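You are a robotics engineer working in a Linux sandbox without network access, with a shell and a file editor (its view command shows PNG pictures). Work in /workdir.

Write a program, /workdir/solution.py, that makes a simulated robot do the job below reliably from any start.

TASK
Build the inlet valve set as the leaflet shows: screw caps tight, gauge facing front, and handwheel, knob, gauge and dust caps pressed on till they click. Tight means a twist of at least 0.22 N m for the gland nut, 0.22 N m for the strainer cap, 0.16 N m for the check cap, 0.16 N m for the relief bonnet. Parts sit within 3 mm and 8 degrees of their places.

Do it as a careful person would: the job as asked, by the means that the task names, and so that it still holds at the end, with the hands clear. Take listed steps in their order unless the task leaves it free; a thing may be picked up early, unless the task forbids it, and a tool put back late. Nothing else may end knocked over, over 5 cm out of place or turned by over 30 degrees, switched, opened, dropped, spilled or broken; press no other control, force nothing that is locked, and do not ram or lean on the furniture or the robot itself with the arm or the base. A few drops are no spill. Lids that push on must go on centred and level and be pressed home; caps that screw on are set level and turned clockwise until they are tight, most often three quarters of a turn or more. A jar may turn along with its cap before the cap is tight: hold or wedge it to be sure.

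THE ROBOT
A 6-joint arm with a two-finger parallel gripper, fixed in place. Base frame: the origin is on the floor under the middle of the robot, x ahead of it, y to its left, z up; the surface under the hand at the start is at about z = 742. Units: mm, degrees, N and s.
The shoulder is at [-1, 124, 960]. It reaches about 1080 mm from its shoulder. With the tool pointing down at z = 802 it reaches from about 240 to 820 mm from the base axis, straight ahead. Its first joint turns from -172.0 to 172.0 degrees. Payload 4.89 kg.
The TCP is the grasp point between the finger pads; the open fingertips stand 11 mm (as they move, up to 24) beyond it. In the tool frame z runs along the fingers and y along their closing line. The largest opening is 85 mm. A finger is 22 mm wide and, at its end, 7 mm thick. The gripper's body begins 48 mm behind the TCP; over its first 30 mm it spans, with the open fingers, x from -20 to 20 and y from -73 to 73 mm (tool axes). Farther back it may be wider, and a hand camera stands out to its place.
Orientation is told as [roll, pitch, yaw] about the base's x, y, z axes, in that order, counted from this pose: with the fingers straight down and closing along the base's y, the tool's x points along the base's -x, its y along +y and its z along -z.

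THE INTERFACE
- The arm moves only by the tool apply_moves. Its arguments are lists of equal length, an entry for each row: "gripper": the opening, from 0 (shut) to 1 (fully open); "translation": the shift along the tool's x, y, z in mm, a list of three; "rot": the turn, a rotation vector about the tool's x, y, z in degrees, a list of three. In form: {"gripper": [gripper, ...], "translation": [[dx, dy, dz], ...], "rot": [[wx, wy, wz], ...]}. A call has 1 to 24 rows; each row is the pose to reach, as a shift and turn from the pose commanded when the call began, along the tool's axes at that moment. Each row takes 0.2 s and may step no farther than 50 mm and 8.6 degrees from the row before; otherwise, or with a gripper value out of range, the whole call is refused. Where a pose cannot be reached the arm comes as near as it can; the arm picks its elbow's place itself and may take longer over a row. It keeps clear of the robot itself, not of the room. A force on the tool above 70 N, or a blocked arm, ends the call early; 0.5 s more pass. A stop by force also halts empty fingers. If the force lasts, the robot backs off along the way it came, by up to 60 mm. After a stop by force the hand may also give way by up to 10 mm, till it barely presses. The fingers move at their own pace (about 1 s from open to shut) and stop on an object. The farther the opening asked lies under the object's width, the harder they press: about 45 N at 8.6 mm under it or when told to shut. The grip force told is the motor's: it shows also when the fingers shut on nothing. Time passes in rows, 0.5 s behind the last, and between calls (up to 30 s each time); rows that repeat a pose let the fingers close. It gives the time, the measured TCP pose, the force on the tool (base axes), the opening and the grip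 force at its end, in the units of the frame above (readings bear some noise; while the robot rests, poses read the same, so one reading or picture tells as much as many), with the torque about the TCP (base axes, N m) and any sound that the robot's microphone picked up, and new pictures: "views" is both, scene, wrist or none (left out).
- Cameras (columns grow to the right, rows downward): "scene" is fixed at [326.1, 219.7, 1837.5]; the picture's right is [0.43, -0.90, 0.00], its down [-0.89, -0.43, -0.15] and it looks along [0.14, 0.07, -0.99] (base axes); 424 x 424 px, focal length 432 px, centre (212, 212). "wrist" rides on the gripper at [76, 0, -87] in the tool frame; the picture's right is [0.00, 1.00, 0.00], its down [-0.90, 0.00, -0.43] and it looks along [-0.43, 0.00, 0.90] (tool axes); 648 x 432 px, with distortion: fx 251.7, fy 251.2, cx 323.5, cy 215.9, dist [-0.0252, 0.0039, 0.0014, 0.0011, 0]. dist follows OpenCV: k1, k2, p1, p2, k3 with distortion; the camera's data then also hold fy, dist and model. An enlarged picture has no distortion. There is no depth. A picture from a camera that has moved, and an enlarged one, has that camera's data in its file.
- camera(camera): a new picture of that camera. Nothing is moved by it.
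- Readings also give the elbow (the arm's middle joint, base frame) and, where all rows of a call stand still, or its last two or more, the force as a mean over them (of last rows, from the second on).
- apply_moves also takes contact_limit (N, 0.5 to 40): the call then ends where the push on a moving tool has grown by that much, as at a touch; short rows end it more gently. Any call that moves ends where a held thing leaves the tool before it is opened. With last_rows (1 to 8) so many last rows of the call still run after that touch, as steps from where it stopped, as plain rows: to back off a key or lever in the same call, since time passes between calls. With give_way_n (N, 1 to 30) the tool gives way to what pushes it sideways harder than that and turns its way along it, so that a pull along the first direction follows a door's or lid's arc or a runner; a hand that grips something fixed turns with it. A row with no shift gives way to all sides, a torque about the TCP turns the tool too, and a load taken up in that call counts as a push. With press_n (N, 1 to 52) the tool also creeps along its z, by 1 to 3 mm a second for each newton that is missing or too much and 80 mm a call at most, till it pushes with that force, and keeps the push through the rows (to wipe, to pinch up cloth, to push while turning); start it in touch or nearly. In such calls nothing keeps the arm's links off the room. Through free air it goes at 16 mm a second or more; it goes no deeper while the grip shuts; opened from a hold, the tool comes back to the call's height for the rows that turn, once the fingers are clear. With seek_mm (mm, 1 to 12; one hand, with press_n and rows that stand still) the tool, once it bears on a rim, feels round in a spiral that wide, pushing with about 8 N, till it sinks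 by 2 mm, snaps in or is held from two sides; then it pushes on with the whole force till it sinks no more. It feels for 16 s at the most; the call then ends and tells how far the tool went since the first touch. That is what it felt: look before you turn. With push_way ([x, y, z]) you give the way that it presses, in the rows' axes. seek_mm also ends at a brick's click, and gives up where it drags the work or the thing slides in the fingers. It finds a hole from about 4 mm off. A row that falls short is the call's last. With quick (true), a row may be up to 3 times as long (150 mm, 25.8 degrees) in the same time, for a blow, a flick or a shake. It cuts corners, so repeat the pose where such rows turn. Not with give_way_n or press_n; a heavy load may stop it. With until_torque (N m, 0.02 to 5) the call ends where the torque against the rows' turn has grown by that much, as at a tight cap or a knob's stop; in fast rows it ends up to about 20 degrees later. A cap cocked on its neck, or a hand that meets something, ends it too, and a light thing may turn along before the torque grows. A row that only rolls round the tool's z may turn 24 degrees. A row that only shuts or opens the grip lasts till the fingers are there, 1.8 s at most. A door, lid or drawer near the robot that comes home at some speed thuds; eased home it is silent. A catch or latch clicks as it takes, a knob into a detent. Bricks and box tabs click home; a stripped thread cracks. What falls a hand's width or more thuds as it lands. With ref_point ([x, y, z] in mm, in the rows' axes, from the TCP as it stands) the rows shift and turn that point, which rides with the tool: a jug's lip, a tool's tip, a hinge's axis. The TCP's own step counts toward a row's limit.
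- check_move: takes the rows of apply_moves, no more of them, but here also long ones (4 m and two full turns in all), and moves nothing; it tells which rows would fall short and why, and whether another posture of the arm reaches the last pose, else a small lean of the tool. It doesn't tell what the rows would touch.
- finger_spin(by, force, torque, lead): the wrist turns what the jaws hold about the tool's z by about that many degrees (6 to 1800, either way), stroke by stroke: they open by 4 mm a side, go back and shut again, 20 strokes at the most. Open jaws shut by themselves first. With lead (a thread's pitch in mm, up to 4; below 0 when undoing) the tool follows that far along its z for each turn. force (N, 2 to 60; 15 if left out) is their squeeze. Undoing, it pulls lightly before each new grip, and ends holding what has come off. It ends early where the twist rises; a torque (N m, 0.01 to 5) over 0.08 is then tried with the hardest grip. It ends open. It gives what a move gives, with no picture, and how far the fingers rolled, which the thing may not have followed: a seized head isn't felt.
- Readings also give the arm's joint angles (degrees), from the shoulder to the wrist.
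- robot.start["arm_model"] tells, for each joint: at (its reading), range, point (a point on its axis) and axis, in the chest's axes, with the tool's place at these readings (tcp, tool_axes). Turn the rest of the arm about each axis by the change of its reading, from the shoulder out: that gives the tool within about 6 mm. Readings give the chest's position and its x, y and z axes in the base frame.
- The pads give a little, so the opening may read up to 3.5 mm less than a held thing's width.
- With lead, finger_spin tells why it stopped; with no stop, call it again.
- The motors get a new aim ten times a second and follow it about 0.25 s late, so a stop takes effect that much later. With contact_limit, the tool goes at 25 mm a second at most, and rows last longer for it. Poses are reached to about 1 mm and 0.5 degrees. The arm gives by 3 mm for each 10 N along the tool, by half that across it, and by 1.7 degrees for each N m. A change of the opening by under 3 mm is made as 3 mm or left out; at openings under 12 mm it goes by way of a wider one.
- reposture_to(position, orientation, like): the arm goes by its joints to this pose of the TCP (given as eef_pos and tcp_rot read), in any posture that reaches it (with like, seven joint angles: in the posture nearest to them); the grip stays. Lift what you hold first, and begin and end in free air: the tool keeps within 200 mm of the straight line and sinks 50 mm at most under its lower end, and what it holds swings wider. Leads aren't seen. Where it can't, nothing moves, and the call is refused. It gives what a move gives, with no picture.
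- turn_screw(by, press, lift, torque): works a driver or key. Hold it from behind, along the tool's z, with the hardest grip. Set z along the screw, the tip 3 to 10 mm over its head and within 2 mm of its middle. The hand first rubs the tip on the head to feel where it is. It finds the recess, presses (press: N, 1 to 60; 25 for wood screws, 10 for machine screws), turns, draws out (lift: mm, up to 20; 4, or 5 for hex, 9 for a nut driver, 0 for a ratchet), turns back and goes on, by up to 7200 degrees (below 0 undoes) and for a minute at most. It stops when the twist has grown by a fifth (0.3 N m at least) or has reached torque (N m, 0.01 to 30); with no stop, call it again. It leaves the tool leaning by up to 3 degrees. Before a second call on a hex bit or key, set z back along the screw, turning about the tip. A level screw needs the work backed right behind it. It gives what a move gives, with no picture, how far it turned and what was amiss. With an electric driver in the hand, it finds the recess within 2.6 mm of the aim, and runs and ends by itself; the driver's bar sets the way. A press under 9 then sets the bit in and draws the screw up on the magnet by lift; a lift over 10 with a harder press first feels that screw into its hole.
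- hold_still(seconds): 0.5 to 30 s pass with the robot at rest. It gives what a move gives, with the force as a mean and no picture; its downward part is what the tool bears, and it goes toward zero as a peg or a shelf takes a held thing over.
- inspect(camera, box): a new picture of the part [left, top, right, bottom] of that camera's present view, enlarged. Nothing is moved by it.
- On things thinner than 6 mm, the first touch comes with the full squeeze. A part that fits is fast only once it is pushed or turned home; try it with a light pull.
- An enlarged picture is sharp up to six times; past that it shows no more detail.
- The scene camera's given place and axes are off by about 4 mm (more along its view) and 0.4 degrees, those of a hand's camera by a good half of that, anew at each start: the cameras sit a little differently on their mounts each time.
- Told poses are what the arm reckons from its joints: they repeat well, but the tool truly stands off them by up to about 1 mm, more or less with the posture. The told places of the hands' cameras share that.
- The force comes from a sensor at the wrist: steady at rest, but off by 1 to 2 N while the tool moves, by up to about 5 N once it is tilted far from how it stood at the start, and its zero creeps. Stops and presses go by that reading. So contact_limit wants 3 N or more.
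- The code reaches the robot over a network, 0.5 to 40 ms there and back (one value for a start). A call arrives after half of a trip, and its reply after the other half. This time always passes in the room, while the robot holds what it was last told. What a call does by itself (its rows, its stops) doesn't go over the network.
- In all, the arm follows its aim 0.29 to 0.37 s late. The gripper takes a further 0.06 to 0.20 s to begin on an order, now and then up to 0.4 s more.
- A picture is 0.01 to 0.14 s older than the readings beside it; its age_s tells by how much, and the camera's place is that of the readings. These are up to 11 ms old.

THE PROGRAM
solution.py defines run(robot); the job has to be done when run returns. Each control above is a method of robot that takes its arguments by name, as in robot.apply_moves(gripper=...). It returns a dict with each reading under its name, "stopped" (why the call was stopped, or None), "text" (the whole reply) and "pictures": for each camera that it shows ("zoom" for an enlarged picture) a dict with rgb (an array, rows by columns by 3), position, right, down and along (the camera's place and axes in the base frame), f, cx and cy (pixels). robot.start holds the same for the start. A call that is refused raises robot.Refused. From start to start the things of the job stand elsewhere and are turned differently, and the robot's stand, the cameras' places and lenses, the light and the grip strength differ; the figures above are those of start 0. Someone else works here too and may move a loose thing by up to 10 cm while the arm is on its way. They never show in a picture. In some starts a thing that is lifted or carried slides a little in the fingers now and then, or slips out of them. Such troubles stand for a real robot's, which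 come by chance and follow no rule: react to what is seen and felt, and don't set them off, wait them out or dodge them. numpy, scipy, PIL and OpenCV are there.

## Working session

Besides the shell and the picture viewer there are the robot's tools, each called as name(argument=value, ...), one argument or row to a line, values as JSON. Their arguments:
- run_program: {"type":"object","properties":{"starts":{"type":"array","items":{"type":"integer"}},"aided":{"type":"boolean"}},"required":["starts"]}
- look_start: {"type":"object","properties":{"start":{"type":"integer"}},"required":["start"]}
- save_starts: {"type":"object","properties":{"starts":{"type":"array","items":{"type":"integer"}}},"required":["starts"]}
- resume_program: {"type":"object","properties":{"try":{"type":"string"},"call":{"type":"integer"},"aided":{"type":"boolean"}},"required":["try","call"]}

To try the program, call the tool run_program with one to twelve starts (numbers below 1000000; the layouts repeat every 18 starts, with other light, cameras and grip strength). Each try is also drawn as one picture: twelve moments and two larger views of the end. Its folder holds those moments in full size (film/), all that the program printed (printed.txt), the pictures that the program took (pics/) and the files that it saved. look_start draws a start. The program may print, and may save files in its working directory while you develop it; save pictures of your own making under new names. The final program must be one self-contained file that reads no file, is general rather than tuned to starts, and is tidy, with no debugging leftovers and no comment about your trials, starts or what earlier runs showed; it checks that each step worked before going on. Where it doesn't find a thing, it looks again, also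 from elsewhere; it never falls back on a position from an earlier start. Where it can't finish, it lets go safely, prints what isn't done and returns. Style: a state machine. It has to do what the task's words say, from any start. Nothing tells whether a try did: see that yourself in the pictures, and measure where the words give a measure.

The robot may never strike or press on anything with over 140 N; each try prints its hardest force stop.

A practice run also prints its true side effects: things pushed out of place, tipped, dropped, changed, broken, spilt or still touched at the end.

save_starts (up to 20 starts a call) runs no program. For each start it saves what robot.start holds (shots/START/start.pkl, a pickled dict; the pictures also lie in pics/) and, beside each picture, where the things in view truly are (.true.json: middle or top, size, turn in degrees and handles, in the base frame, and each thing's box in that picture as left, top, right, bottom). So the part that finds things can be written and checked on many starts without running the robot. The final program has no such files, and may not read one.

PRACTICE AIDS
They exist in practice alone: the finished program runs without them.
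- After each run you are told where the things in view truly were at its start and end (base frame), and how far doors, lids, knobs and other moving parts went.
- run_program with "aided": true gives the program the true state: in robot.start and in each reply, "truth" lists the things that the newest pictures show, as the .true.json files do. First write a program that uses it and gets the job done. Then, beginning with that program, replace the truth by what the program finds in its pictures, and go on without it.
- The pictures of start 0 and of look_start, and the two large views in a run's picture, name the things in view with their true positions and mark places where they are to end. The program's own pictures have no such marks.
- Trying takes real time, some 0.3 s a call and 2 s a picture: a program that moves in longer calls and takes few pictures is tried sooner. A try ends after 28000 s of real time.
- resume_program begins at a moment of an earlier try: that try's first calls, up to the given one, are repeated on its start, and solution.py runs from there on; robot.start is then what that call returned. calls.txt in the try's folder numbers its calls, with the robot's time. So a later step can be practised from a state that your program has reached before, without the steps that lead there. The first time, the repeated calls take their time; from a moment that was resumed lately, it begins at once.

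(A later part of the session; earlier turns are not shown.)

```bash
cd /workdir && sed -n 520,1010p solution.py
```

```text
            normal, target, found = np.eye(len(free)), -amount, []
            for trace, slope in zip(traces, slopes):
                offsets, firmness = trace.match(slope @ step, width * narrowing)
                weights = firmness / (9 * ((width * trace.scale) ** 2 + 0.4))
                normal = normal + slope.T @ (slope * weights[:, None])
                target = target + slope.T @ (weights * offsets)
                found.append(firmness)
            step = np.linalg.solve(normal, target)
        amount = amount + step
        share = np.concatenate(found).mean()
    return amount @ free, share


def fit(shape, views, pose, slack, widths=(1.5, 0.8, 0.4, 0.2), axes=np.eye(3), covers=()):
    """Refines a pose; slack limits its shifts along and turns about the axes. Also gives the share of edges found."""
    pivot = pose(shape.middle)

    def place(change):
        return pose.turned(turn(axes @ change[3:]), pivot).shifted(axes @ change[:3])

    change, share = align(shape, views, place, slack, widths, covers)
    return place(change), share


# ----------------------------------------------------------------------------- finding things

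# The board's frame has x to the right along the board, y away from the robot and z = 0 on its top.
BOARD = np.array([[-380.0, -70], [380, 260]])
BOARD_THICKNESS = 12.0
BENCH_HEIGHT = 750.0
WORK_AREA = np.array([[-490.0, -228], [560, 262]])
WALL = -545.0
BODY_ON_BOARD = Pose([0, 155, 0])
BODY_PLATE = (-164, 93, 164, 193, 5)  # blocks are given as left, front, right, back, height
PLATE_LABELS = [(x - 23, 99, x + 23, 113, 6) for x, _, _ in PORTS.values()]
BODY_BLOCKS = [(-150, 137, 150, 173, 41), (-108, 109, -90, 140, 32), (90, 109, 108, 140, 32)]
BLOCKS = [
    (*BOARD.ravel(), 0), BODY_PLATE, *BODY_BLOCKS,
    *((x, y, x + 29, y + 8, 8) for x in (-172, 143) for y in (84, 194)),  # the stops at the plate's corners
    *((x, y, x + 8, y + 29, 8) for x in (-173, 165) for y in (84, 173)),
    *((-340, 268 + y, 340, 520, 1.9 * y + 10) for y in range(0, 140, 10)),  # the leaning leaflet
    (440, 0, 720, 520, 90),  # the laundry
]
HOLDERS = [  # x, y, radius, height
    (-100, 0, 12.5, 9), (100, 0, 12.5, 9), (205, 150, 7.5, 9), (345, 150, 15, 16),
    (-205, 150, 4, 10), (205, 75, 4, 10), (-275, 75, 9.5, 8), (205, 0, 15.5, 4),
]


def block(sides):
    return corners((*sides[:2], 0), sides[2:])


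def disc(radius):
    return np.uint8(length(grid((-radius, -radius), (radius, radius), 1)) < radius + 0.5)


def grid(low, high, step):
    return np.stack(np.meshgrid(*(np.arange(a, b + 1e-6, step) for a, b in zip(low, high)), indexing="ij"), -1)


def within(points, low, high):
    return ((points >= low) & (points <= high)).all(-1)


class Terrain:
    """The heights of everything on the bench, in 1 mm cells of the board's frame."""

    LOW, HIGH = np.array([-700, -420]), np.array([720, 520])

    def __init__(self, board, hulls):
        self.board = board
        self.heights = np.full(self.HIGH - self.LOW, -BOARD_THICKNESS, np.float32)
        for sides in BLOCKS:
            self.stamp(block(sides))
        for x, y, radius, height in HOLDERS:
            self.stamp(Solid([(radius, 0), (radius, height)], Pose([x, y, 0])).hulls()[0])
        for hull in hulls:
            self.stamp(board.local(hull))
        self.grown = {0: self.heights}

    def stamp(self, points):
        cells = np.int32(np.round(np.clip(points[:, :2], self.LOW, self.HIGH - 1) - self.LOW))
        low, high = cells.min(0), cells.max(0) + 1
        patch = self.heights[low[0]:high[0], low[1]:high[1]]
        raised = cv2.fillConvexPoly(patch.copy(), cv2.convexHull((cells - low)[:, ::-1]), float(points[:, 2].max()))
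        np.maximum(patch, raised, out=patch)

    def height(self, points, margin=0):
        """The z of the highest thing within the margin of each point."""
        if margin not in self.grown:
            self.grown[margin] = cv2.dilate(self.heights, disc(margin))
        cells = np.int32(np.round(np.clip(self.board.local(points)[..., :2], self.LOW, self.HIGH - 1) - self.LOW))
        return self.grown[margin][cells[..., 0], cells[..., 1]] + self.board.p[2]

    def lift(self, points, margin=0):
        """How far the points have to rise to be above all that is within the margin of them."""
        return (self.height(points, margin) - points[:, 2]).max()

    def from_wall(self, points):
        return self.board.local(points)[:, 0].min() - WALL

    def clearance(self, points):
        """How far the points are clear of things at their sides; below 0 if they run into something."""
        clear = -1
        for margin in (0, 2, 4, 7, 12):
            if self.lift(points, margin) > 0 or self.from_wall(points) < margin:
                break
            clear = margin
        return clear

    def hides(self, points, eye):
        rays = points[:, None] + np.arange(20, 170, 5)[:, None] * unit(eye - points)[:, None]
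        return (self.height(rays) > rays[..., 2]).any(1)


def match_board(views, step=5.0):
    """The pose of the wooden rectangle that best matches the views, and how well it does (up to 1)."""
    cells = grid((-500, -1200, BENCH_HEIGHT), (1400, 1200, BENCH_HEIGHT), step)[:, :, 0]
    wood = np.zeros(cells.shape[:2], np.float32)
    for view in views:
        redness, seen = sample(view.tones(1.0), view.project(cells))[..., 1], view.sees(cells)
        middling, high = np.percentile(view.tones(1.0)[..., 1], (40, 96))
        wood = np.maximum(wood, np.float32(seen * np.clip(3 * (redness - middling) / (high - middling) - 0.7, 0, 1)))
    half = (BOARD[1] - BOARD[0]) / 2
    patch = grid((-460, -460, 0), (460, 460, 0), step)[:, :, 0]

    def match(yaw):
        axes = turn(yaw * Z)
        outside = (np.abs(patch @ axes)[..., :2] - half).max(-1)
        template = np.float32(np.clip(-outside / step, -1, 1) * (outside < 40))
        scores = cv2.filter2D(wood, -1, template, borderType=cv2.BORDER_CONSTANT) / (outside < 0).sum()
        middle = cells[np.unravel_index(scores.argmax(), scores.shape)]
        if axes[:, 1] @ middle < 0:
            axes = turn(180 * Z) @ axes
        return scores.max(), yaw, Pose(middle - axes[:, :2] @ BOARD.mean(0), axes)

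    rough = max(map(match, np.arange(0, 180, 6.0)))[1]
    score, _, pose = max(map(match, rough + np.arange(-4, 4.1, 0.5)))
    return pose, score


def doubled(x, y):
    """Vectors at twice the angles of these, so that opposite ones count alike."""
    return np.stack([x * x - y * y, 2 * x * y], -1)


def edge_directions(view, point):
    """For each pixel of a view: the direction (see doubled) across the edges within about a mm of it."""
    blur = view.blur(point)
    down, right = np.gradient(view.tones(blur) * np.float32(blur), axis=(0, 1))
    field = doubled(right, down).sum(2) / ((right ** 2 + down ** 2).sum(2, keepdims=True) + 0.03 ** 2)
    return cv2.GaussianBlur(field, (0, 0), 0.7 * view.scale(point))


def edge_normals(view, points, tangents):
    """The directions (see doubled) across some edges, as a view shows them."""
    along = unit(view.project(points + 0.1 * tangents) - view.project(points))
    return doubled(-along[:, 1], along[:, 0])


def scan_for_body(view, rough):
    """The rough pose of the body, shifted to where its edges lie best along those of a view."""
    points, tangents = BODY.edges(rough.local(view.pose.p), 5.0)
    points, tangents = rough(points), tangents @ rough.R.T
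    wanted = edge_normals(view, points, tangents) * view.sees(points)[:, None]
    shown = edge_directions(view, rough(PORT_TOP * Z))

    def agreement(shift):
        return (wanted * sample(shown, view.project(points + shift)[None])).sum()

    return rough.shifted(max(grid((-24, -24, -15), (24, 24, 15), 1.5)[:, :, ::2].reshape(-1, 3), key=agreement))


def match_body(views, rough):
    """The share of the body's edges found, with the body's pose and the camera's offset on its mount."""
    def attempt(body):
        change, share = align(BODY, views, lambda change: body.nudged(change[:6]),
                              [5, 5, 5, 0, 0, 1, 3, 3, 3, 0.3, 0.3, 0.3], (3, 3, 2, 2, 1.5, 1.2, 0.8, 0.4, 0.2),
                              camera=lambda change, view: view.told.nudged(change[6:]))
        return share, body.nudged(change[:6]), change[6:]

    return best_first(map(attempt, [scan_for_body(view, rough) for view in views]))[0]


def colour_cast(views, board):
    """How the hue of the board's wood differs from the usual one."""
    points = board(grid((-370, -60, 0), (370, 80, 0), 10).reshape(1, -1, 3))
    tones = np.vstack([sample(view.tones(0.8), view.project(points))[view.sees(points)] for view in views])
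    return np.median(tones, 0)[1:] - USUAL_WOOD


def right_way_up(part, pose):
    """The same pose with the axis upward, if the part is alike at both ends."""
    if part.reversible and pose.axis[2] < 0:
        return pose @ Pose(part.shape.height * Z, DOWN)
    return pose


@functools.cache
def likeness_table(part_hues):
    """How much each hue (see View.hues) speaks for a part, before each backdrop (see Finder.backdrop)."""
    hues = grid((-2.56, -2.56), (2.54, 2.54), 0.02).reshape(-1, 2)

    def distance(hue):
        span = np.subtract(hue[1], hue[0])
        return length(hues - hue[0] - np.clip((hues - hue[0]) @ span / (span @ span), 0, 1)[:, None] * span)

    own = np.min([distance(hue) for hue in part_hues], 0)
    bench = np.minimum(distance(WOOD), distance(TABLE)).clip(0, 0.15 + 0.08 * length(part_hues).max())
    other = np.minimum(bench, [bench, distance(PLATE), distance(GREY), distance(BRASS)])
    return np.float32(np.clip(0.45 + 1.5 * (other - own) / (other + own + 0.02), 0, 1))


def best_first(scored):
    return sorted(scored, key=lambda entry: -entry[0])


def silhouette(outlines, size):
    mask = np.zeros((size, size), np.uint8)
    for outline in outlines:
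        cv2.fillConvexPoly(mask, cv2.convexHull(np.int32(16 * outline)), 1, shift=4)
    return mask


class Patch:
    """The square of a view round a point, resampled at some pixels for each mm."""

    def __init__(self, view, point, half, density):
        self.view, self.density = view, density
        self.size = 2 * int(half * density) + 1
        self.step = view.scale(point) / density
        self.origin = view.project(point) - self.size // 2 * self.step

    def cut(self, image):
        return sample(image, self.origin + self.step * np.indices((self.size, self.size)).T)

    def project(self, points):
        return (self.view.project(points) - self.origin) / self.step

    def masks(self, shape, pose):
        """Where the shape shows, and the band round that."""
        inside = silhouette(self.project(pose(shape.hulls)), self.size)
        if shape.bore.any():
            top, foot = (silhouette([self.project(pose(shape.bore + z * Z))], self.size) for z in (shape.height, 0))
            inside -= inside & top & foot
        return inside > 0, cv2.dilate(inside, disc(int(3.4 * self.density))) > inside

    def template(self, shape, pose, edges):
        """Weights that set the shape's silhouette against the band round it and, if asked, follow its edges."""
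        inside, band = self.masks(shape, pose)
        weights = np.zeros((self.size, self.size, 3 if edges else 1), np.float32)
        weights[..., 0] = inside / max(inside.sum(), 1) - band / max(band.sum(), 1)
        if edges:
            points, tangents = shape.edges(pose.local(self.view.pose.p), 2.0)
            columns, rows = np.int32(np.clip(self.project(pose(points)) + 0.5, 0, self.size - 1)).T
            normals = edge_normals(self.view, pose(points), tangents @ pose.R.T)
            np.add.at(weights[..., 1:], (rows, columns), 2 * normals / len(points))
        return weights


class Finder:
    """Finds parts in a set of views by their colour, their silhouette and their edges."""

    def __init__(self, views, terrain, cast, covers=None):
        self.views, self.terrain, self.cast = views, terrain, cast
        self.covers = covers or [(terrain, Pose())]
        self.colours = {view: np.int32(self.backdrop(view)) * 256 ** 2 + view.hues(cast) for view in views}
        self.hues = self.maps = None

    def backdrop(self, view):
        """For each pixel of a view, what is there if no part is: bench (0), plate (1), label (2) or body (3)."""
        board, kinds = self.terrain.board, np.zeros(view.rgb.shape[:2], np.uint8)
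        brass = [*BODY_ON_BOARD(BODY.hulls), *map(block, BODY_BLOCKS)]
        for kind, hulls in enumerate(([block(BODY_PLATE)], map(block, PLATE_LABELS), brass), 1):
            for hull in map(board, hulls):
                if view.pose.local(hull)[:, 2].min() > 10:
                    cv2.fillConvexPoly(kinds, cv2.convexHull(np.int32(view.project(hull))), kind)
        return kinds

    def likeness(self, view, part):
        """For each pixel of a view: how much its hue speaks for the part."""
        if part.hues != self.hues:
            self.hues = part.hues
            self.maps = {view: likeness_table(part.hues).take(colours) for view, colours in self.colours.items()}
        return self.maps[view]

    def on_plate(self, point):
        """Whether a part at this point has the grey plate behind it, so that edges have to stand in for colour."""
        x, y, z = self.terrain.board.local(point)
        left, front, right, back, _ = BODY_PLATE
        return left < x < right and front - 20 < y < back and z < 40

    def witnesses(self, point):
        """The nearest views that show a point."""
        around = point + 9 * np.vstack([np.eye(3), -np.eye(3)[:2]])
        views = [view for view in self.views
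                 if view.sees(around, 15).all() and self.terrain.hides(around, view.pose.p).mean() < 0.5]
        return sorted(views, key=lambda view: length(view.pose.p - point))[:3]

    def spots(self, part):
        """The spots on the bench over which the part's colour shows."""
        board = self.terrain.board
        ground = board(grid((*WORK_AREA[0], 0), (*WORK_AREA[1], 0), 4)[:, :, 0])
        ground[..., 2] = self.terrain.height(ground)
        peak = np.zeros(ground.shape[:2])
        for height in (4, 0.7 * part.shape.height):
            points = ground + height * Z
            seen = np.array([view.sees(points) for view in self.views])
            alike = [sample(self.likeness(view, part), view.project(points)) for view in self.views]
            alike = (seen * alike).sum(0) / np.maximum(seen.sum(0), 1.5)
            peak = np.maximum(peak, ndimage.gaussian_filter(alike, 1.4) - ndimage.gaussian_filter(alike, 7))
        peak *= ground[..., 2] < board.p[2] + 45
        best = (peak == ndimage.maximum_filter(peak, 7)) & (peak > 0.12)
        return ground[best][np.argsort(-peak[best])][:36]

    def guesses(self, part, spot, edges):
        """Scored poses near a spot in which the part covers its colour best and, if asked, lies along edges."""
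        shape = part.shape
        shifts = grid((-24, -24, -16), (24, 24, 12), 2)[:, :, ::2].reshape(-1, 3)
        centre = spot + shape.middle / 2
        frames = []
        for view in self.witnesses(centre):
            small, large = (Patch(view, centre, 1.3 * shape.bound + extra, 0.6) for extra in (6, 42))
            layers = [self.likeness(view, part)] + ([edge_directions(view, centre)] if edges else [])
            frames.append((small, np.dstack([large.cut(layer) for layer in layers]),
                           large.project(centre + shifts)[None] - small.size // 2))
        found = []
        for tilt in [0, *shape.sides()] + [180] * (not part.reversible):
            yaws = [0] if shape.round and tilt % 180 == 0 else range(0, 180 if part.reversible else 360, 15)
            best = []
            for yaw in yaws:
                pose = shape.resting(self.terrain.board.R @ turn(yaw * Z) @ turn(tilt * X), spot)
                scores = -0.004 * np.abs(shifts[:, 2])
                for small, layers, offsets in frames:
                    matches = cv2.matchTemplate(layers, small.template(shape, pose, edges), cv2.TM_CCORR)
                    scores = scores + sample(matches, offsets)[0] / len(frames)
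                best.append((scores.max(), pose.shifted(shifts[scores.argmax()])))
            scores = np.array([score for score, _ in best])
            found += [best[k] for k in np.flatnonzero(scores == ndimage.maximum_filter(scores, 7, mode="wrap"))]
        return best_first(found)[:4]

    def refine(self, part, guess, views):
        """Lays a guess on the edges, at rest as guessed or else leaning on something, and rates it."""
        level, _ = fit(part.shape, views, guess, [3, 3, 3, 0, 0, 8], (2, 1, 0.5, 0.25), covers=self.covers)
        leaning, _ = fit(part.shape, views, guess, [3, 3, 3, 8, 8, 8], (2, 1.3, 0.8, 0.5, 0.25), covers=self.covers)
        doubt = 0.02 if abs(guess.axis[2]) < 0.9 else 0.1 + 0.2 * (angle_between(leaning.axis, level.axis) < 8)
        rated = [(self.rate(part, level, views), level), (self.rate(part, leaning, views) - doubt, leaning)]
        return best_first(rated)[0]

    def rate(self, part, pose, views):
        return np.mean([self.mark(part, pose, view) for view in views])

    def mark(self, part, pose, view):
        """How well the part in this pose explains a view: about 2 if it is there, and about 1 or less if not."""
        shape = part.shape
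        trace = Trace(view, shape, pose, 1.0, self.covers)
        if len(trace.points) <= 5:
            return 0.0
        share = trace.firmness().mean()

        patch = Patch(view, pose(shape.middle), 1.2 * shape.bound + 6, 2.0)
        inside, band = patch.masks(shape, pose)
        alike, tones = patch.cut(self.likeness(view, part)), patch.cut(view.tones(view.blur(pose.p)))
        contrast = alike[inside].mean() - alike[band].mean()
        if GREY in part.hues and self.on_plate(pose(shape.middle)):
            contrast = max(contrast, share)

        slope = np.hypot(*map(length, np.gradient(tones, axis=(0, 1))))
        edges = slope ** 4 / (slope ** 4 + 0.08 ** 4) * cv2.dilate(np.uint8(inside), disc(3))
        drawn = np.zeros(inside.shape, np.uint8)
        drawn[tuple(np.int32(np.clip(patch.project(pose(trace.points)) + 0.5, 0, patch.size - 1)).T[::-1])] = 1
        explained = (edges * cv2.dilate(drawn, disc(2))).sum() / (edges.sum() + 1)

        shades = tones[..., 0] - (tones[band, :2].sum(1).mean() - self.cast[0] - USUAL_WOOD[0])
        amiss = abs(shades[inside].mean() - np.clip(shades[inside].mean(), *part.shade))
        if not shape.round:
            dial = pose @ shape.solids[-1].pose
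            facing = np.sign(dial.local(view.pose.p)[2])
            whiteness = np.median(sample(shades, patch.project(dial(12 * RING + 11 * facing * Z))[None]))
            amiss -= facing * np.clip(whiteness - 0.1, -0.2, 0.2)
        return share + contrast + 0.5 * explained - amiss

    def candidates(self, part, spots, expected=()):
        """Rated poses of the part, from the expected ones and from guesses near the spots; the best come first."""
        guesses = []
        for score, pose in best_first(guess for spot in spots for guess in self.guesses(part, spot, len(spots) < 4)):
            if score > 0.25 and not any(similar(pose, other, 6) for other in guesses):
                guesses.append(pose)
        found = []
        for guess in [*expected, *guesses[:12]]:
            views = self.witnesses(guess(part.shape.middle))
            if views:
                found.append(self.refine(part, guess, views))
        return best_first(found)

    def sort_out(self, parts):
        """A pose for each of the parts, or None; the surest sightings claim their spots first."""
        sightings = []
        for part in parts:
            for rating, pose in self.candidates(part, self.spots(part)):
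                middle = pose(part.shape.middle)
                if rating > 0.9 and within(self.terrain.board.local(middle)[:2], *WORK_AREA):
                    doubt = 0.25 * sum(length(middle - miss) < 15 for miss in part.misses)
                    detour = 1e-5 * length(middle - self.terrain.board(BODY_ON_BOARD(SITES[part.site])))
                    sightings.append((rating - doubt - detour, part, pose))
        poses = dict.fromkeys(parts)
        for _, part, pose in best_first(sightings):
            if not poses[part] and not any(place and overlap(part.shape, pose, other.shape, place)
                                           for other, place in poses.items()):
                poses[part] = right_way_up(part, pose)
        return poses

    def on_site(self, part, seat, perch):
        """The part's pose if it shows in its seat, or up to the height of the perch over that; else None."""
        shape, found = part.shape, []
        pose, _ = fit(shape, self.views, seat, [0.7, 0.7, 0.7, 1, 1, 3], (1, 0.5, 0.25), covers=self.covers)
        found.append((self.presence(part, pose) + 0.1, pose))
        for height in np.linspace(0, perch, int(perch / 5) + 2):
            pose, _ = fit(shape, self.views, seat.shifted(height * Z), [3, 3, 3, 8, 8, 8], (3, 2, 1, 0.5, 0.25),
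                          covers=self.covers)
            found.append((self.presence(part, pose), pose))
        rating, pose = best_first(found)[0]
        return pose if rating > 0.58 else None

    def presence(self, part, pose):
        """Like a rating, for a part that may be mostly covered: 1 or more if it is there, and about 0 if not.

        Its edges and its colour speak for it; edges that it should hide speak against it.
        """
        shape, marks = part.shape, []
        for view in self.views:
            edges = Trace(view, shape, pose, 1.0, self.covers).firmness()
            points = pose(shape.surface)
            points = points[view.shows(points, [(shape, pose), *self.covers])]
            if len(edges) <= 5 or not len(points):
                continue
            colour = sample(self.likeness(view, part), view.project(points)[None]).mean()
            if shape.patterned:
                lines = view.project(points[:, None] + np.linspace(-1.5, 1.5, 7)[:, None] * pose.axis)
                colour *= np.mean(np.ptp(sample(view.tones(0.8)[..., 0], lines), axis=1) > 0.05)
            unhidden = []
            for cover, place in self.covers:
                trace = Trace(view, cover, place, 1.0, [entry for entry in self.covers if entry[0] is not cover])
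                unhidden += list(trace.firmness()[~view.shows(place(trace.points), [(shape, pose)])])
            marks.append(edges.mean() + colour - np.mean(unhidden or 0))
        return sum(marks) / len(self.views)


# --------------------------------------------------------------------------------- the robot


class Setback(Exception):
    """Something didn't go as planned; the job recovers and tries again."""


class Slip(Setback):
    """The robot has felt a thing leave its fingers."""


class Wrist:
    """How the arm and its wrist stand for a place of the TCP and a direction of the fingers."""

    SHOULDER = np.array([60.0, 0, 960])
    UPPER_ARM, FOREARM = 425, 392

    def __init__(self, place, direction):
        self.direction = direction
        centre = place - 242 * direction
        outward = (centre - self.SHOULDER) * [1, 1, 0]
        self.radius, self.outward = length(outward), unit(outward)
        side = turn((90 - np.degrees(np.arcsin(min(134 / self.radius, 1)))) * Z) @ self.outward
        self.inward = unit(np.cross(side, direction))
        self.housings = centre + np.array([0 * Z, 100 * self.inward, 100 * self.inward - 134 * side])
        self.stretch = length(self.housings[2] - self.SHOULDER)

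    def cramped(self):
        """Whether the arm would fold up too tightly, or lean back toward the robot's mast."""
        cosine = (self.UPPER_ARM ** 2 + self.stretch ** 2 - self.FOREARM ** 2) / (2 * self.UPPER_ARM * self.stretch)
        backward = np.degrees(np.arccos(min(cosine, 1))) - angle_between(self.housings[2] - self.SHOULDER, Z)
        return self.radius < 265 or self.stretch < 160 or backward > 14

    def spin(self, axes):
        """The last joint's angle for these axes of the tool."""
        return np.degrees(np.arctan2(-axes[:, 1] @ self.inward, axes[:, 0] @ self.inward))

    def axes(self, spin):
        return np.column_stack([self.inward, np.cross(self.direction, self.inward), self.direction]) @ turn(spin * Z)


def spin_of(tool):
```

```bash
cd /workdir && sed -n 1010,1500p solution.py
```

```text
def spin_of(tool):
    return Wrist(tool.p, tool.axis).spin(tool.R)


def reachable(tool):
    wrist = Wrist(tool.p, tool.axis)
    return wrist.stretch < 790 and abs(wrist.spin(tool.R)) < 168 and not wrist.cramped()


def uncramped(tool):
    """The tool pose, taken as far from the robot as the arm needs."""
    while (wrist := Wrist(tool.p, tool.axis)).cramped():
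        tool = tool.shifted(4 * wrist.outward)
    return tool


def between(start, goal, shares):
    """Tool poses on the straight way between two, turning the way that the last joint allows."""
    first, last = spin_of(start), spin_of(goal)
    lean = rotvec(swing(start.axis, goal.axis))
    places = [start.p + share * (goal.p - start.p) for share in shares]
    return [Pose(place, Wrist(place, turn(share * lean) @ start.axis).axes(first + share * (last - first)))
            for place, share in zip(places, shares)]


def waypoints(poses):
    """A chain of tool poses, filled in with small steps."""
    way = [poses[0]]
    for start, goal in zip(poses, poses[1:]):
        count = max(length(goal.p - start.p) / 15, abs(spin_of(goal) - spin_of(start)) / 8,
                    angle_between(start.axis, goal.axis) / 3)
        way += between(start, goal, np.linspace(0, 1, int(count) + 2)[1:])
    return way


def paced(poses, stride):
    """Rows along a chain of tool poses that start and end gently, and rise or sink at half the pace."""
    def effort(start, goal):
        turned = max(length(rotvec(goal.R @ start.R.T)), abs(spin_of(goal) - spin_of(start)))
        return max(length((goal.p - start.p) * [1, 1, 2]) / stride, turned / 7, 1e-6)

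    way = waypoints(poses)
    marks = np.cumsum([0, *map(effort, way, way[1:])])
    speeds = np.convolve(np.ones(int(marks[-1]) + 1), np.ones(3))
    places = np.interp(np.cumsum(speeds)[:-1] / speeds.sum() * marks[-1], marks, np.arange(len(way)))
    return [between(way[int(place)], way[int(place) + 1], [place % 1])[0] for place in places] + [way[-1]] * 2


class Arm:
    """Moves the tool to poses in the base frame and keeps the newest readings."""

    WIDEST = 85.0
    GIVE = 0.45  # mm for each N of a downward push

    def __init__(self, robot):
        self.robot = robot
        self.clicked = False
        self.read(robot.start)
        self.aim = self.pose
        self.opening = min(self.gap, self.WIDEST)

    def read(self, reply):
        self.pose = tool_pose(reply)
        self.gap = reply["finger_gap"]
        self.force = np.array(reply["ft_force"])
        self.clicked |= any(sound in str(reply.get("heard")) for sound in ("snap", "click"))
        return reply

    def rest(self, seconds):
        self.read(self.robot.hold_still(seconds=seconds))

    def follow(self, poses, **options):
        """Runs rows of poses; tells why they were stopped, if they were."""
        for first in range(0, len(poses), 24):
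            batch = poses[first:first + 24]
            steps, unloaded = [self.aim.inverse() @ pose for pose in batch], self.force
            reply = self.robot.apply_moves(gripper=[float(self.opening / self.WIDEST)] * len(steps),
                                           translation=[step.p.tolist() for step in steps],
                                           rot=[rotvec(step.R).tolist() for step in steps], **options)
            stopped = self.read(reply)["stopped"]
            self.aim = self.pose if stopped else batch[-1]
            if "press_n" in options:
                self.aim = self.pose.shifted(self.GIVE * (unloaded - self.force) * Z)
            if stopped and "left the tool" in stopped:
                raise Slip("the part slipped out of the fingers")
            if stopped:
                return stopped
            if length(self.pose.p - self.aim.p) > 8 + 0.7 * length(self.force):
                self.aim = self.pose
                raise Setback("a pose is out of reach")
        return None

    def move(self, *goals, stride=40):
        """Goes through the goals in free air and comes to rest."""
        stopped = self.follow(paced([self.aim, *goals], stride))
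        if stopped:
            raise Setback(f"a move was {stopped}")
        # Rows are relative, so the aim as reckoned here has to be kept from drifting off the true one.
        self.aim = between(self.aim, self.pose, [0.5])[0]

    def settle(self, *goals):
        """Goes through goals near by, and takes out what the joints' friction leaves it short sideways."""
        self.move(*goals, stride=15)
        for _ in range(3):
            error = (goals[-1].p - self.pose.p) * [1, 1, 0]
            if length(error) > 0.65:
                self.follow([self.aim.shifted(error)] * 2)

    def feel(self, rise, limit=4.0, stride=2.5):
        """Goes straight up or down until the force has changed by the limit; tells whether it has."""
        start = self.aim
        heights = np.linspace(0, rise, int(abs(rise) / stride) + 2)[1:]
        for leg in np.array_split(heights, len(heights) // 22 + 1):
            rows = [start.shifted(height * Z) for height in [*leg, leg[-1], leg[-1]]]
            if stopped := self.follow(rows, contact_limit=limit):
                if "row's line" in stopped:
                    self.aim = start.shifted((self.pose.p - start.p) * Z)
                return True
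        return False

    def grip(self, opening):
        self.opening = float(np.clip(opening, 0, self.WIDEST))
        self.follow([self.aim] * 3)

    def seek(self, force):
        """Feels round for the way in while pushing down."""
        self.follow([self.aim] * 6, press_n=force, seek_mm=4, push_way=(-Z @ self.aim.R).tolist())

    def screw(self, angle, torque):
        """Turns what is between the jaws stroke by stroke; tells whether the twist has reached the torque."""
        reply = self.read(self.robot.finger_spin(by=angle, force=25, torque=torque, lead=float(np.sign(angle)) * 1.7))
        self.aim, self.opening = self.pose, min(self.gap, self.WIDEST)
        return "rose to the torque" in str(reply["stopped"])


class Eye:
    """The wrist camera."""

    def __init__(self, arm):
        self.arm = arm
        self.mount = np.zeros(6)
        self.wide = View(arm.robot.start["pictures"]["wrist"])
        self.on_tool = arm.pose.inverse() @ self.wide.told

    def view(self, picture):
        return View(picture, self.mount, self.arm.pose, self.arm.gap)

    def glance(self):
        return self.view(self.arm.robot.camera(camera="wrist")["pictures"]["wrist"])

    def enlarged(self, box):
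        return self.arm.robot.inspect(camera="wrist", box=[int(side) for side in box])["pictures"]["zoom"]

    def panorama(self):
        """All that shows ahead of the fingers, pieced together from enlarged pictures."""
        tiles = [self.enlarged((left, top, left + 232, top + 155)) for top in (0, 140) for left in (0, 208, 416)]
        whole = dict(tiles[0], cx=tiles[0]["cx"] - 12, cy=tiles[0]["cy"] - 22)
        total = np.zeros((780, 1750, 4), np.float32)
        for tile in tiles:
            weight = np.outer(*(np.bartlett(count) ** 3 for count in tile["rgb"].shape[:2]))[..., None]
            scale = whole["f"] / tile["f"]
            shift = [whole[centre] - 0.5 - scale * (tile[centre] - 0.5) for centre in ("cx", "cy")]
            total += cv2.warpAffine(np.float32(np.dstack([tile["rgb"] * weight, weight])),
                                    np.column_stack([scale * np.eye(2), shift]), total.shape[1::-1])
        return self.view(dict(whole, rgb=np.uint8(total[..., :3] / np.maximum(total[..., 3:], 1e-20) + 0.5)))

    def zoom(self, points):
        """An enlarged view that holds the points."""
        pixels = self.wide.project(points, self.arm.pose @ self.on_tool.nudged(self.mount))
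        low, high = np.clip([pixels.min(0), pixels.max(0)], 0, self.wide.size)
        half = np.maximum((high - low) / 2, 34)
        centre = np.clip((low + high) / 2, half, self.wide.size - half)
        return self.view(self.enlarged(np.round([*(centre - half), *(centre + half)])))

    def close_up(self, shape, pose, margin):
        return self.zoom((pose(shape.skin[::3])[:, None] + margin * np.vstack([np.eye(3), -np.eye(3)])).reshape(-1, 3))


# ---------------------------------------------------------------------------- planning grasps

GREATEST_LEAN = 68


def box_skin(low, high, spacing):
    sides = [np.linspace(a, b, int(np.ceil((b - a) / spacing)) + 1) for a, b in zip(low, high)]
    points = np.array(list(itertools.product(*sides)))
    return points[((points == low) | (points == high)).any(1)]


@functools.cache
def ball_skin(radius):
    return radius * unit(box_skin([-radius] * 3, [radius] * 3, 13))


@functools.cache
def hand_skin(gap):
    """Points all over the gripper and its camera, in the tool's axes."""
    return np.vstack([*(box_skin(*box, 3.5 if k < 4 else 8) for k, box in enumerate(finger_boxes(gap))),
                      box_skin((-20, -40, -78), (20, 40, -48), 8),
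                      *(53 * RING + z * Z for z in range(-190, -70, 10)),
                      [76, 0, -87] + ball_skin(33)])


def arm_skin(tool, *gaps):
    """Points all over the hand, at each of these openings, and over the wrist."""
    housings = Wrist(tool.p, tool.axis).housings[:, None] + ball_skin(72)[ball_skin(72)[:, 2] < 10]
    return np.vstack([*(tool(hand_skin(round(gap))) for gap in gaps), *housings])


def lean(tool):
    return angle_between(tool.axis, -Z)


@dataclass
class Hold:
    """A way to hold a part."""

    tool: Pose  # in the part's frame
    width: float
    merit: float = 0.0

    def overhang(self, pose):
        """How far the hand would reach under the level z = 0 with the part in this pose."""
        return max(0.5 - (pose @ self.tool)(hand_skin(round(self.width)))[:, 2].min(), 0)

    def upright(self):
        """The part's axes when the fingers point straight down."""
        return DOWN @ self.tool.R.T

    def laying(self):
        """The part's axes when it lies on its side with the hand above it."""
        closing = self.tool.R[:, 1]
        return turn(90 * np.sign(np.cross(Z, self.tool.axis) @ closing + 1e-9) * closing)


def both_ways(holds):
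    """Each of the holds with the camera on one side and on the other."""
    return [replace(hold, tool=hold.tool @ Pose(R=turn(angle * Z))) for hold in holds for angle in (0, 180)]


def hold_from_above(part):
    width = max(width for _, high, width, closing in part.shape.waists() if high > part.tip and closing[1])
    return Hold(Pose((part.tip + fingertip(width)) * Z, DOWN), width)


@functools.cache
def slanting_holds(shape):
    """Holds from all directions that get enough of the part between the pads."""
    holds = []
    for low, high, width, closing in shape.waists():
        line = np.arange(low + 0.5, high)[:, None] * Z
        tip, fingers = fingertip(width), hand_skin(round(width + 2))
        heights = np.linspace(low + 2, high - 2, int((high - low) / 4) + 1)
        for slant, height, (aside, depth) in itertools.product(range(-180, 180, 5), heights,
                                                               ((0, 12), (0, 4), (-6, 3), (6, 3), (-8, 5), (8, 5))):
            axes = turn(slant * closing) @ swing(Y, closing) @ DOWN
            tool = Pose(height * Z - axes @ [aside, 0, tip - depth], axes)
            between_pads = line[within(tool.local(line), (-10.5, -1, tip - 36), (10.5, 1, tip - 0.5))]
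            if len(between_pads) >= min(7, len(line)) and not shape.encloses(tool(fingers)).any():
                lever = abs(between_pads[:, 2].mean() - 0.45 * shape.height)
                holds.append(Hold(tool, width, 1.5 * min(len(between_pads), 16) - 0.3 * lever))
    return both_ways(holds)


def end_holds(shape):
    """Holds that take a lying part by its two ends."""
    holds = []
    for side, aside in itertools.product((90, -90), (0, -4, 4, -7, 7)) if shape.round else ():
        axes = turn(side * Z) @ turn(90 * X)
        tool = Pose(shape.middle - axes @ [aside, 0, fingertip(shape.height) - 3], axes)
        holds.append(Hold(tool, shape.height, -abs(aside)))
    return both_ways(holds)


class Planner:
    """Chooses tool poses that the arm reaches and that keep it clear of a terrain."""

    WORTH_OF_CLEARANCE = {0: 0, 2: 25, 4: 36, 7: 42, 12: 45}

    def __init__(self, terrain):
        self.terrain = terrain
        self.board = terrain.board

    def ranked(self, options, room=0):
        """Yields, the best first, the results of feasible options (merit, tool pose, openings, result)."""
        waiting = []
        for merit, tool, gaps, result in best_first(options):
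            while waiting and waiting[0][0] >= merit + self.WORTH_OF_CLEARANCE[12]:
                yield waiting.pop(0)[1]
            clearance = self.terrain.clearance(arm_skin(tool, *gaps)) if reachable(tool) else -1
            if clearance >= room:
                waiting = best_first([*waiting, (merit + self.WORTH_OF_CLEARANCE[clearance], result)])
        yield from (result for _, result in waiting)

    def comfort(self, tool):
        """Favours the camera on the robot's side and an arm that is neither folded nor stretched."""
        strain = max(abs(Wrist(tool.p, tool.axis).stretch - 560) - 150, 0)
        return -4 * tool.R[:, 0] @ self.board.R[:, 1] - 0.1 * strain - 0.2 * max(abs(spin_of(tool)) - 130, 0)

    def frames(self, part):
        """The part's pose, turned about its axis in all ways that look the same."""
        if not part.shape.round:
            return [part.pose]
        axis = part.pose.axis
        level = self.board.R[:, 1] if abs(axis[2]) > 0.9999 else unit(np.cross(axis, Z))
        across = unit(np.cross(level, axis))
        axes = np.column_stack([across, np.cross(axis, across), axis])
        frames = [Pose(part.pose.p, axes @ turn(angle * Z)) for angle in range(0, 180, 15)]
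        return [frame for frame in frames if abs(frame.R[2, 1]) < 0.4]

    def grasps(self, part, holds, tilt, room=0):
        """Yields hold, tool pose and opening for taking a part that is to be set down at this tilt."""
        options = []
        for hold, frame in itertools.product(holds, self.frames(part)):
            first_lean = np.degrees(np.arccos(np.clip(-frame.R[2] @ hold.tool.axis, -1, 1)))
            if first_lean >= GREATEST_LEAN:
                continue
            tool = frame @ hold.tool
            fumbles = sum(similar(tool, other, 10) for other in part.fumbles)
            merit = hold.merit + self.comfort(tool) - max(first_lean, abs(lean(hold.tool) - tilt))
            merit -= 30 * abs(tool.R[2, 1]) + 15 * fumbles
            for spare in (14, 7) if fumbles < 3 else ():
                opening = hold.width + spare
                options.append((merit + 2 * spare, tool, (hold.width, opening), (hold, tool, opening)))
        return self.ranked(options, room)

    def placing(self, hold, poses):
        """The best of some (merit, pose) for letting go of a held part."""
        options = []
        for merit, pose in poses:
            tool = pose @ hold.tool
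            if lean(tool) < GREATEST_LEAN:
                options.append((merit + self.comfort(tool), tool, (hold.width, hold.width + 12), pose))
        return next(self.ranked(options), None)

    def free_spots(self, shape, near):
        """Level spots on the board with room round them, and how much each is worth."""
        spots = self.board(grid((-300, -30, 0), (300, 60, 0), 15).reshape(-1, 3))
        room = sum(self.terrain.height(spots, int(shape.radius) + extra) < spots[:, 2] + 0.5 for extra in (8, 18, 30))
        worth = 15 * room - 0.04 * length(spots - near)
        chosen = []
        for merit, spot in best_first(zip(worth[room > 0], spots[room > 0])):
            if all(length(spot - other) > 40 for _, other in chosen):
                chosen.append((merit, spot))
        return chosen[:12]

    def standing_place(self, part, hold):
        """An upright pose on the board, or as near over it as the fingers allow."""
        rise = hold.overhang(Pose()) * 1.1 * Z
        options = itertools.product(self.free_spots(part.shape, part.pose.p), range(0, 360, 15))
        return self.placing(hold, [(merit, Pose(spot + rise, turn(yaw * Z))) for (merit, spot), yaw in options])

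    def lying_place(self, part, hold, axes):
        """A pose on the board, tilted like axes(hold), from which a leaning hand can take the part by its top."""
        shape, poses = part.shape, []
        for (merit, spot), yaw in itertools.product(self.free_spots(shape, part.pose.p), range(0, 360, 20)):
            pose = shape.resting(turn(yaw * Z) @ axes(hold), spot)
            later = [Pose(spot, turn(heading(pose.axis) * Z)) @ Pose([25, 0, 26], turn(slant * Y) @ DOWN)
                     for slant in (58, 45)]
            if self.terrain.lift(pose(shape.skin), 7) < 0.5 and all(
                    reachable(tool) and self.terrain.clearance(arm_skin(tool, hold.width + 14)) >= 4 for tool in later):
                poses.append((merit + self.comfort(later[0]), pose))
        return self.placing(hold, poses)

    def seated(self, part, hold, seat):
        """The part's pose in its seat, turned as suits the hand best."""
        yaws = range(0, 360, 15) if part.shape.round else [0]
        raised = self.placing(hold, [(0, seat.shifted(12 * Z) @ Pose(R=turn(yaw * Z))) for yaw in yaws])
        return raised and raised.shifted(-12 * Z)

    def plans(self, part, seat):
        """Yields ways to bring a part on, the most direct first: hold, tool pose, opening and where to take it."""
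        shape = part.shape
        harmless_fall = 10 if shape.height < shape.radius else 0

        def slanting(upright):
            return [hold for hold in slanting_holds(shape) if (lean(hold.tool) < GREATEST_LEAN) == upright]

        def complete(grasps, destination):
            for hold, tool, opening in itertools.islice(grasps, 12):
                pose = destination(part, hold)
                if pose:
                    yield hold, tool, opening, pose

        into_seat = functools.partial(self.seated, seat=seat)
        if part.pose.axis[2] > 0.7:
            yield from complete(self.grasps(part, both_ways([hold_from_above(part)]), 0), into_seat)
        righting = [hold for hold in slanting(True) if hold.overhang(Pose()) <= harmless_fall]
        yield from complete(self.grasps(part, righting, 0, room=2), self.standing_place if part.stands else into_seat)
        laying = [hold for hold in slanting(False) if not hold.overhang(shape.resting(hold.laying(), 0 * Z))]
        yield from complete(self.grasps(part, laying, 90), functools.partial(self.lying_place, axes=Hold.laying))
        shifting = end_holds(shape) + [hold for hold in slanting(False) if lean(hold.tool) > 178]
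        yield from complete(self.grasps(part, shifting, 90), functools.partial(self.lying_place, axes=Hold.upright))


# ------------------------------------------------------------------------ moves and looks


class Fitter:
    """What is known of the bench, and the moves and looks that the job's states share."""

    LANE = 50.0  # parts are carried along this line in front of the body, and not over its open ports
    HEADROOM = 22.0  # the room under a carried part, which may slide down in the fingers

    def __init__(self, robot):
        self.robot = robot
        self.arm = Arm(robot)
        self.eye = Eye(self.arm)
        self.parts = leaflet()
        self.board = self.body = self.terrain = self.cast = None
        self.load = self.held = None  # the part in the fingers, and its pose in the tool's axes
        self.trusted = False  # whether the present hold is worth another try after a setback

    def place_body(self, body):
        self.body, self.board = body, body @ BODY_ON_BOARD.inverse()
        self.terrain = self.terrain_without()

    def place_part(self, part, pose):
        part.pose = pose
        self.terrain = self.terrain_without()

    def terrain_without(self, *absent):
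        """The bench with the body and the fitted parts in full detail, and a plain hull round each loose part."""
        hulls = list(self.body(BODY.hulls))
        for part in self.parts:
            if part.pose and part not in absent:
                hulls += map(part.pose, part.shape.hulls if part.done else [part.shape.skin])
        return Terrain(self.board, hulls)

    def seat(self, part):
        return self.body @ Pose(SITES[part.site] + part.seat * Z)

    def stack(self, part):
        """The shapes and poses of a part's port and of what has been fitted there before it."""
        port = (PORT if part.site in PORTS else NIPPLE, self.body @ Pose(SITES[part.site]))
        earlier = self.parts[:self.parts.index(part)]
        return [port] + [(other.shape, other.pose) for other in earlier if other.site == part.site]

    def attitude(self, yaw):
        """The tool's axes with the fingers down; at yaw 0 the camera is on the robot's side."""
        return self.board.R @ turn((90 + yaw) * Z) @ DOWN

    def outline(self, tool):
        """Points all over the wrist, the hand and its load, or else over all that its fingers can sweep."""
        if self.load:
            return np.vstack([arm_skin(tool, self.arm.gap), (tool @ self.held)(self.load.shape.bulk)])
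        return arm_skin(tool, *np.linspace(0, max(self.arm.gap, self.arm.opening), 4))

    def over(self, tool, room, margin=4):
        """The tool pose, raised till there is that much room under the hand and its load."""
        return tool.shifted(max(self.terrain.lift(self.outline(tool), margin) + room, 0) * Z)

    def travel(self, *goals):
        """Goes straight up, over everything on the way through the goals, and straight down to the last one."""
        start, end = self.arm.aim, goals[-1]
        way = [tool.shifted(max(20 - self.terrain.from_wall(self.outline(tool)), 0) * self.board.R[:, 0])
               for tool in map(uncramped, waypoints([start, *goals]))]
        way = [start, *way, end]
        needed = np.array([self.over(tool, self.HEADROOM if self.load else 14, 20).p[2] for tool in way])
        if not self.load:
            needed = np.maximum(needed, self.board.p[2] + 115)
        heights = np.minimum(np.maximum.accumulate(needed), np.maximum.accumulate(needed[::-1])[::-1])
        way = [Pose([*tool.p[:2], height], tool.R) for tool, height in zip(way, heights)]
        self.arm.move(*way, end, stride=28 if self.load else 42)
        self.check_grip()

    def carry_to_body(self, goal):
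        start, end = self.board.local([self.arm.aim(self.held.p), goal(self.held.p)])
        if length((end - start)[:2]) < 50:
            return self.travel(goal)
        back = self.board.R[:, 1]
        return self.travel(self.arm.aim.shifted(min(self.LANE - start[1], 0) * back),
                           goal.shifted((self.LANE - end[1]) * back - end[2] * Z), goal)

    def holding(self):
        return self.load is not None and self.arm.gap > self.arm.opening + 2

    def check_grip(self):
        if self.load and not self.holding():
            raise Setback("the fingers are empty")

    def take(self, part, hold, tool):
        """From over a part, with open fingers: goes down to the tool pose and grips."""
        arm = self.arm
        if arm.feel(tool.p[2] - arm.pose.p[2], limit=5, stride=4):
            if arm.pose.p[2] > tool.p[2] + 2.5:
                raise Setback("the fingers met something on their way down")
            arm.move(arm.pose.shifted(1.5 * Z))
        arm.grip(hold.width - 9)
        if not hold.width - 4.5 < arm.gap < hold.width + 3:
            arm.grip(max(arm.gap, hold.width) + 8)
```

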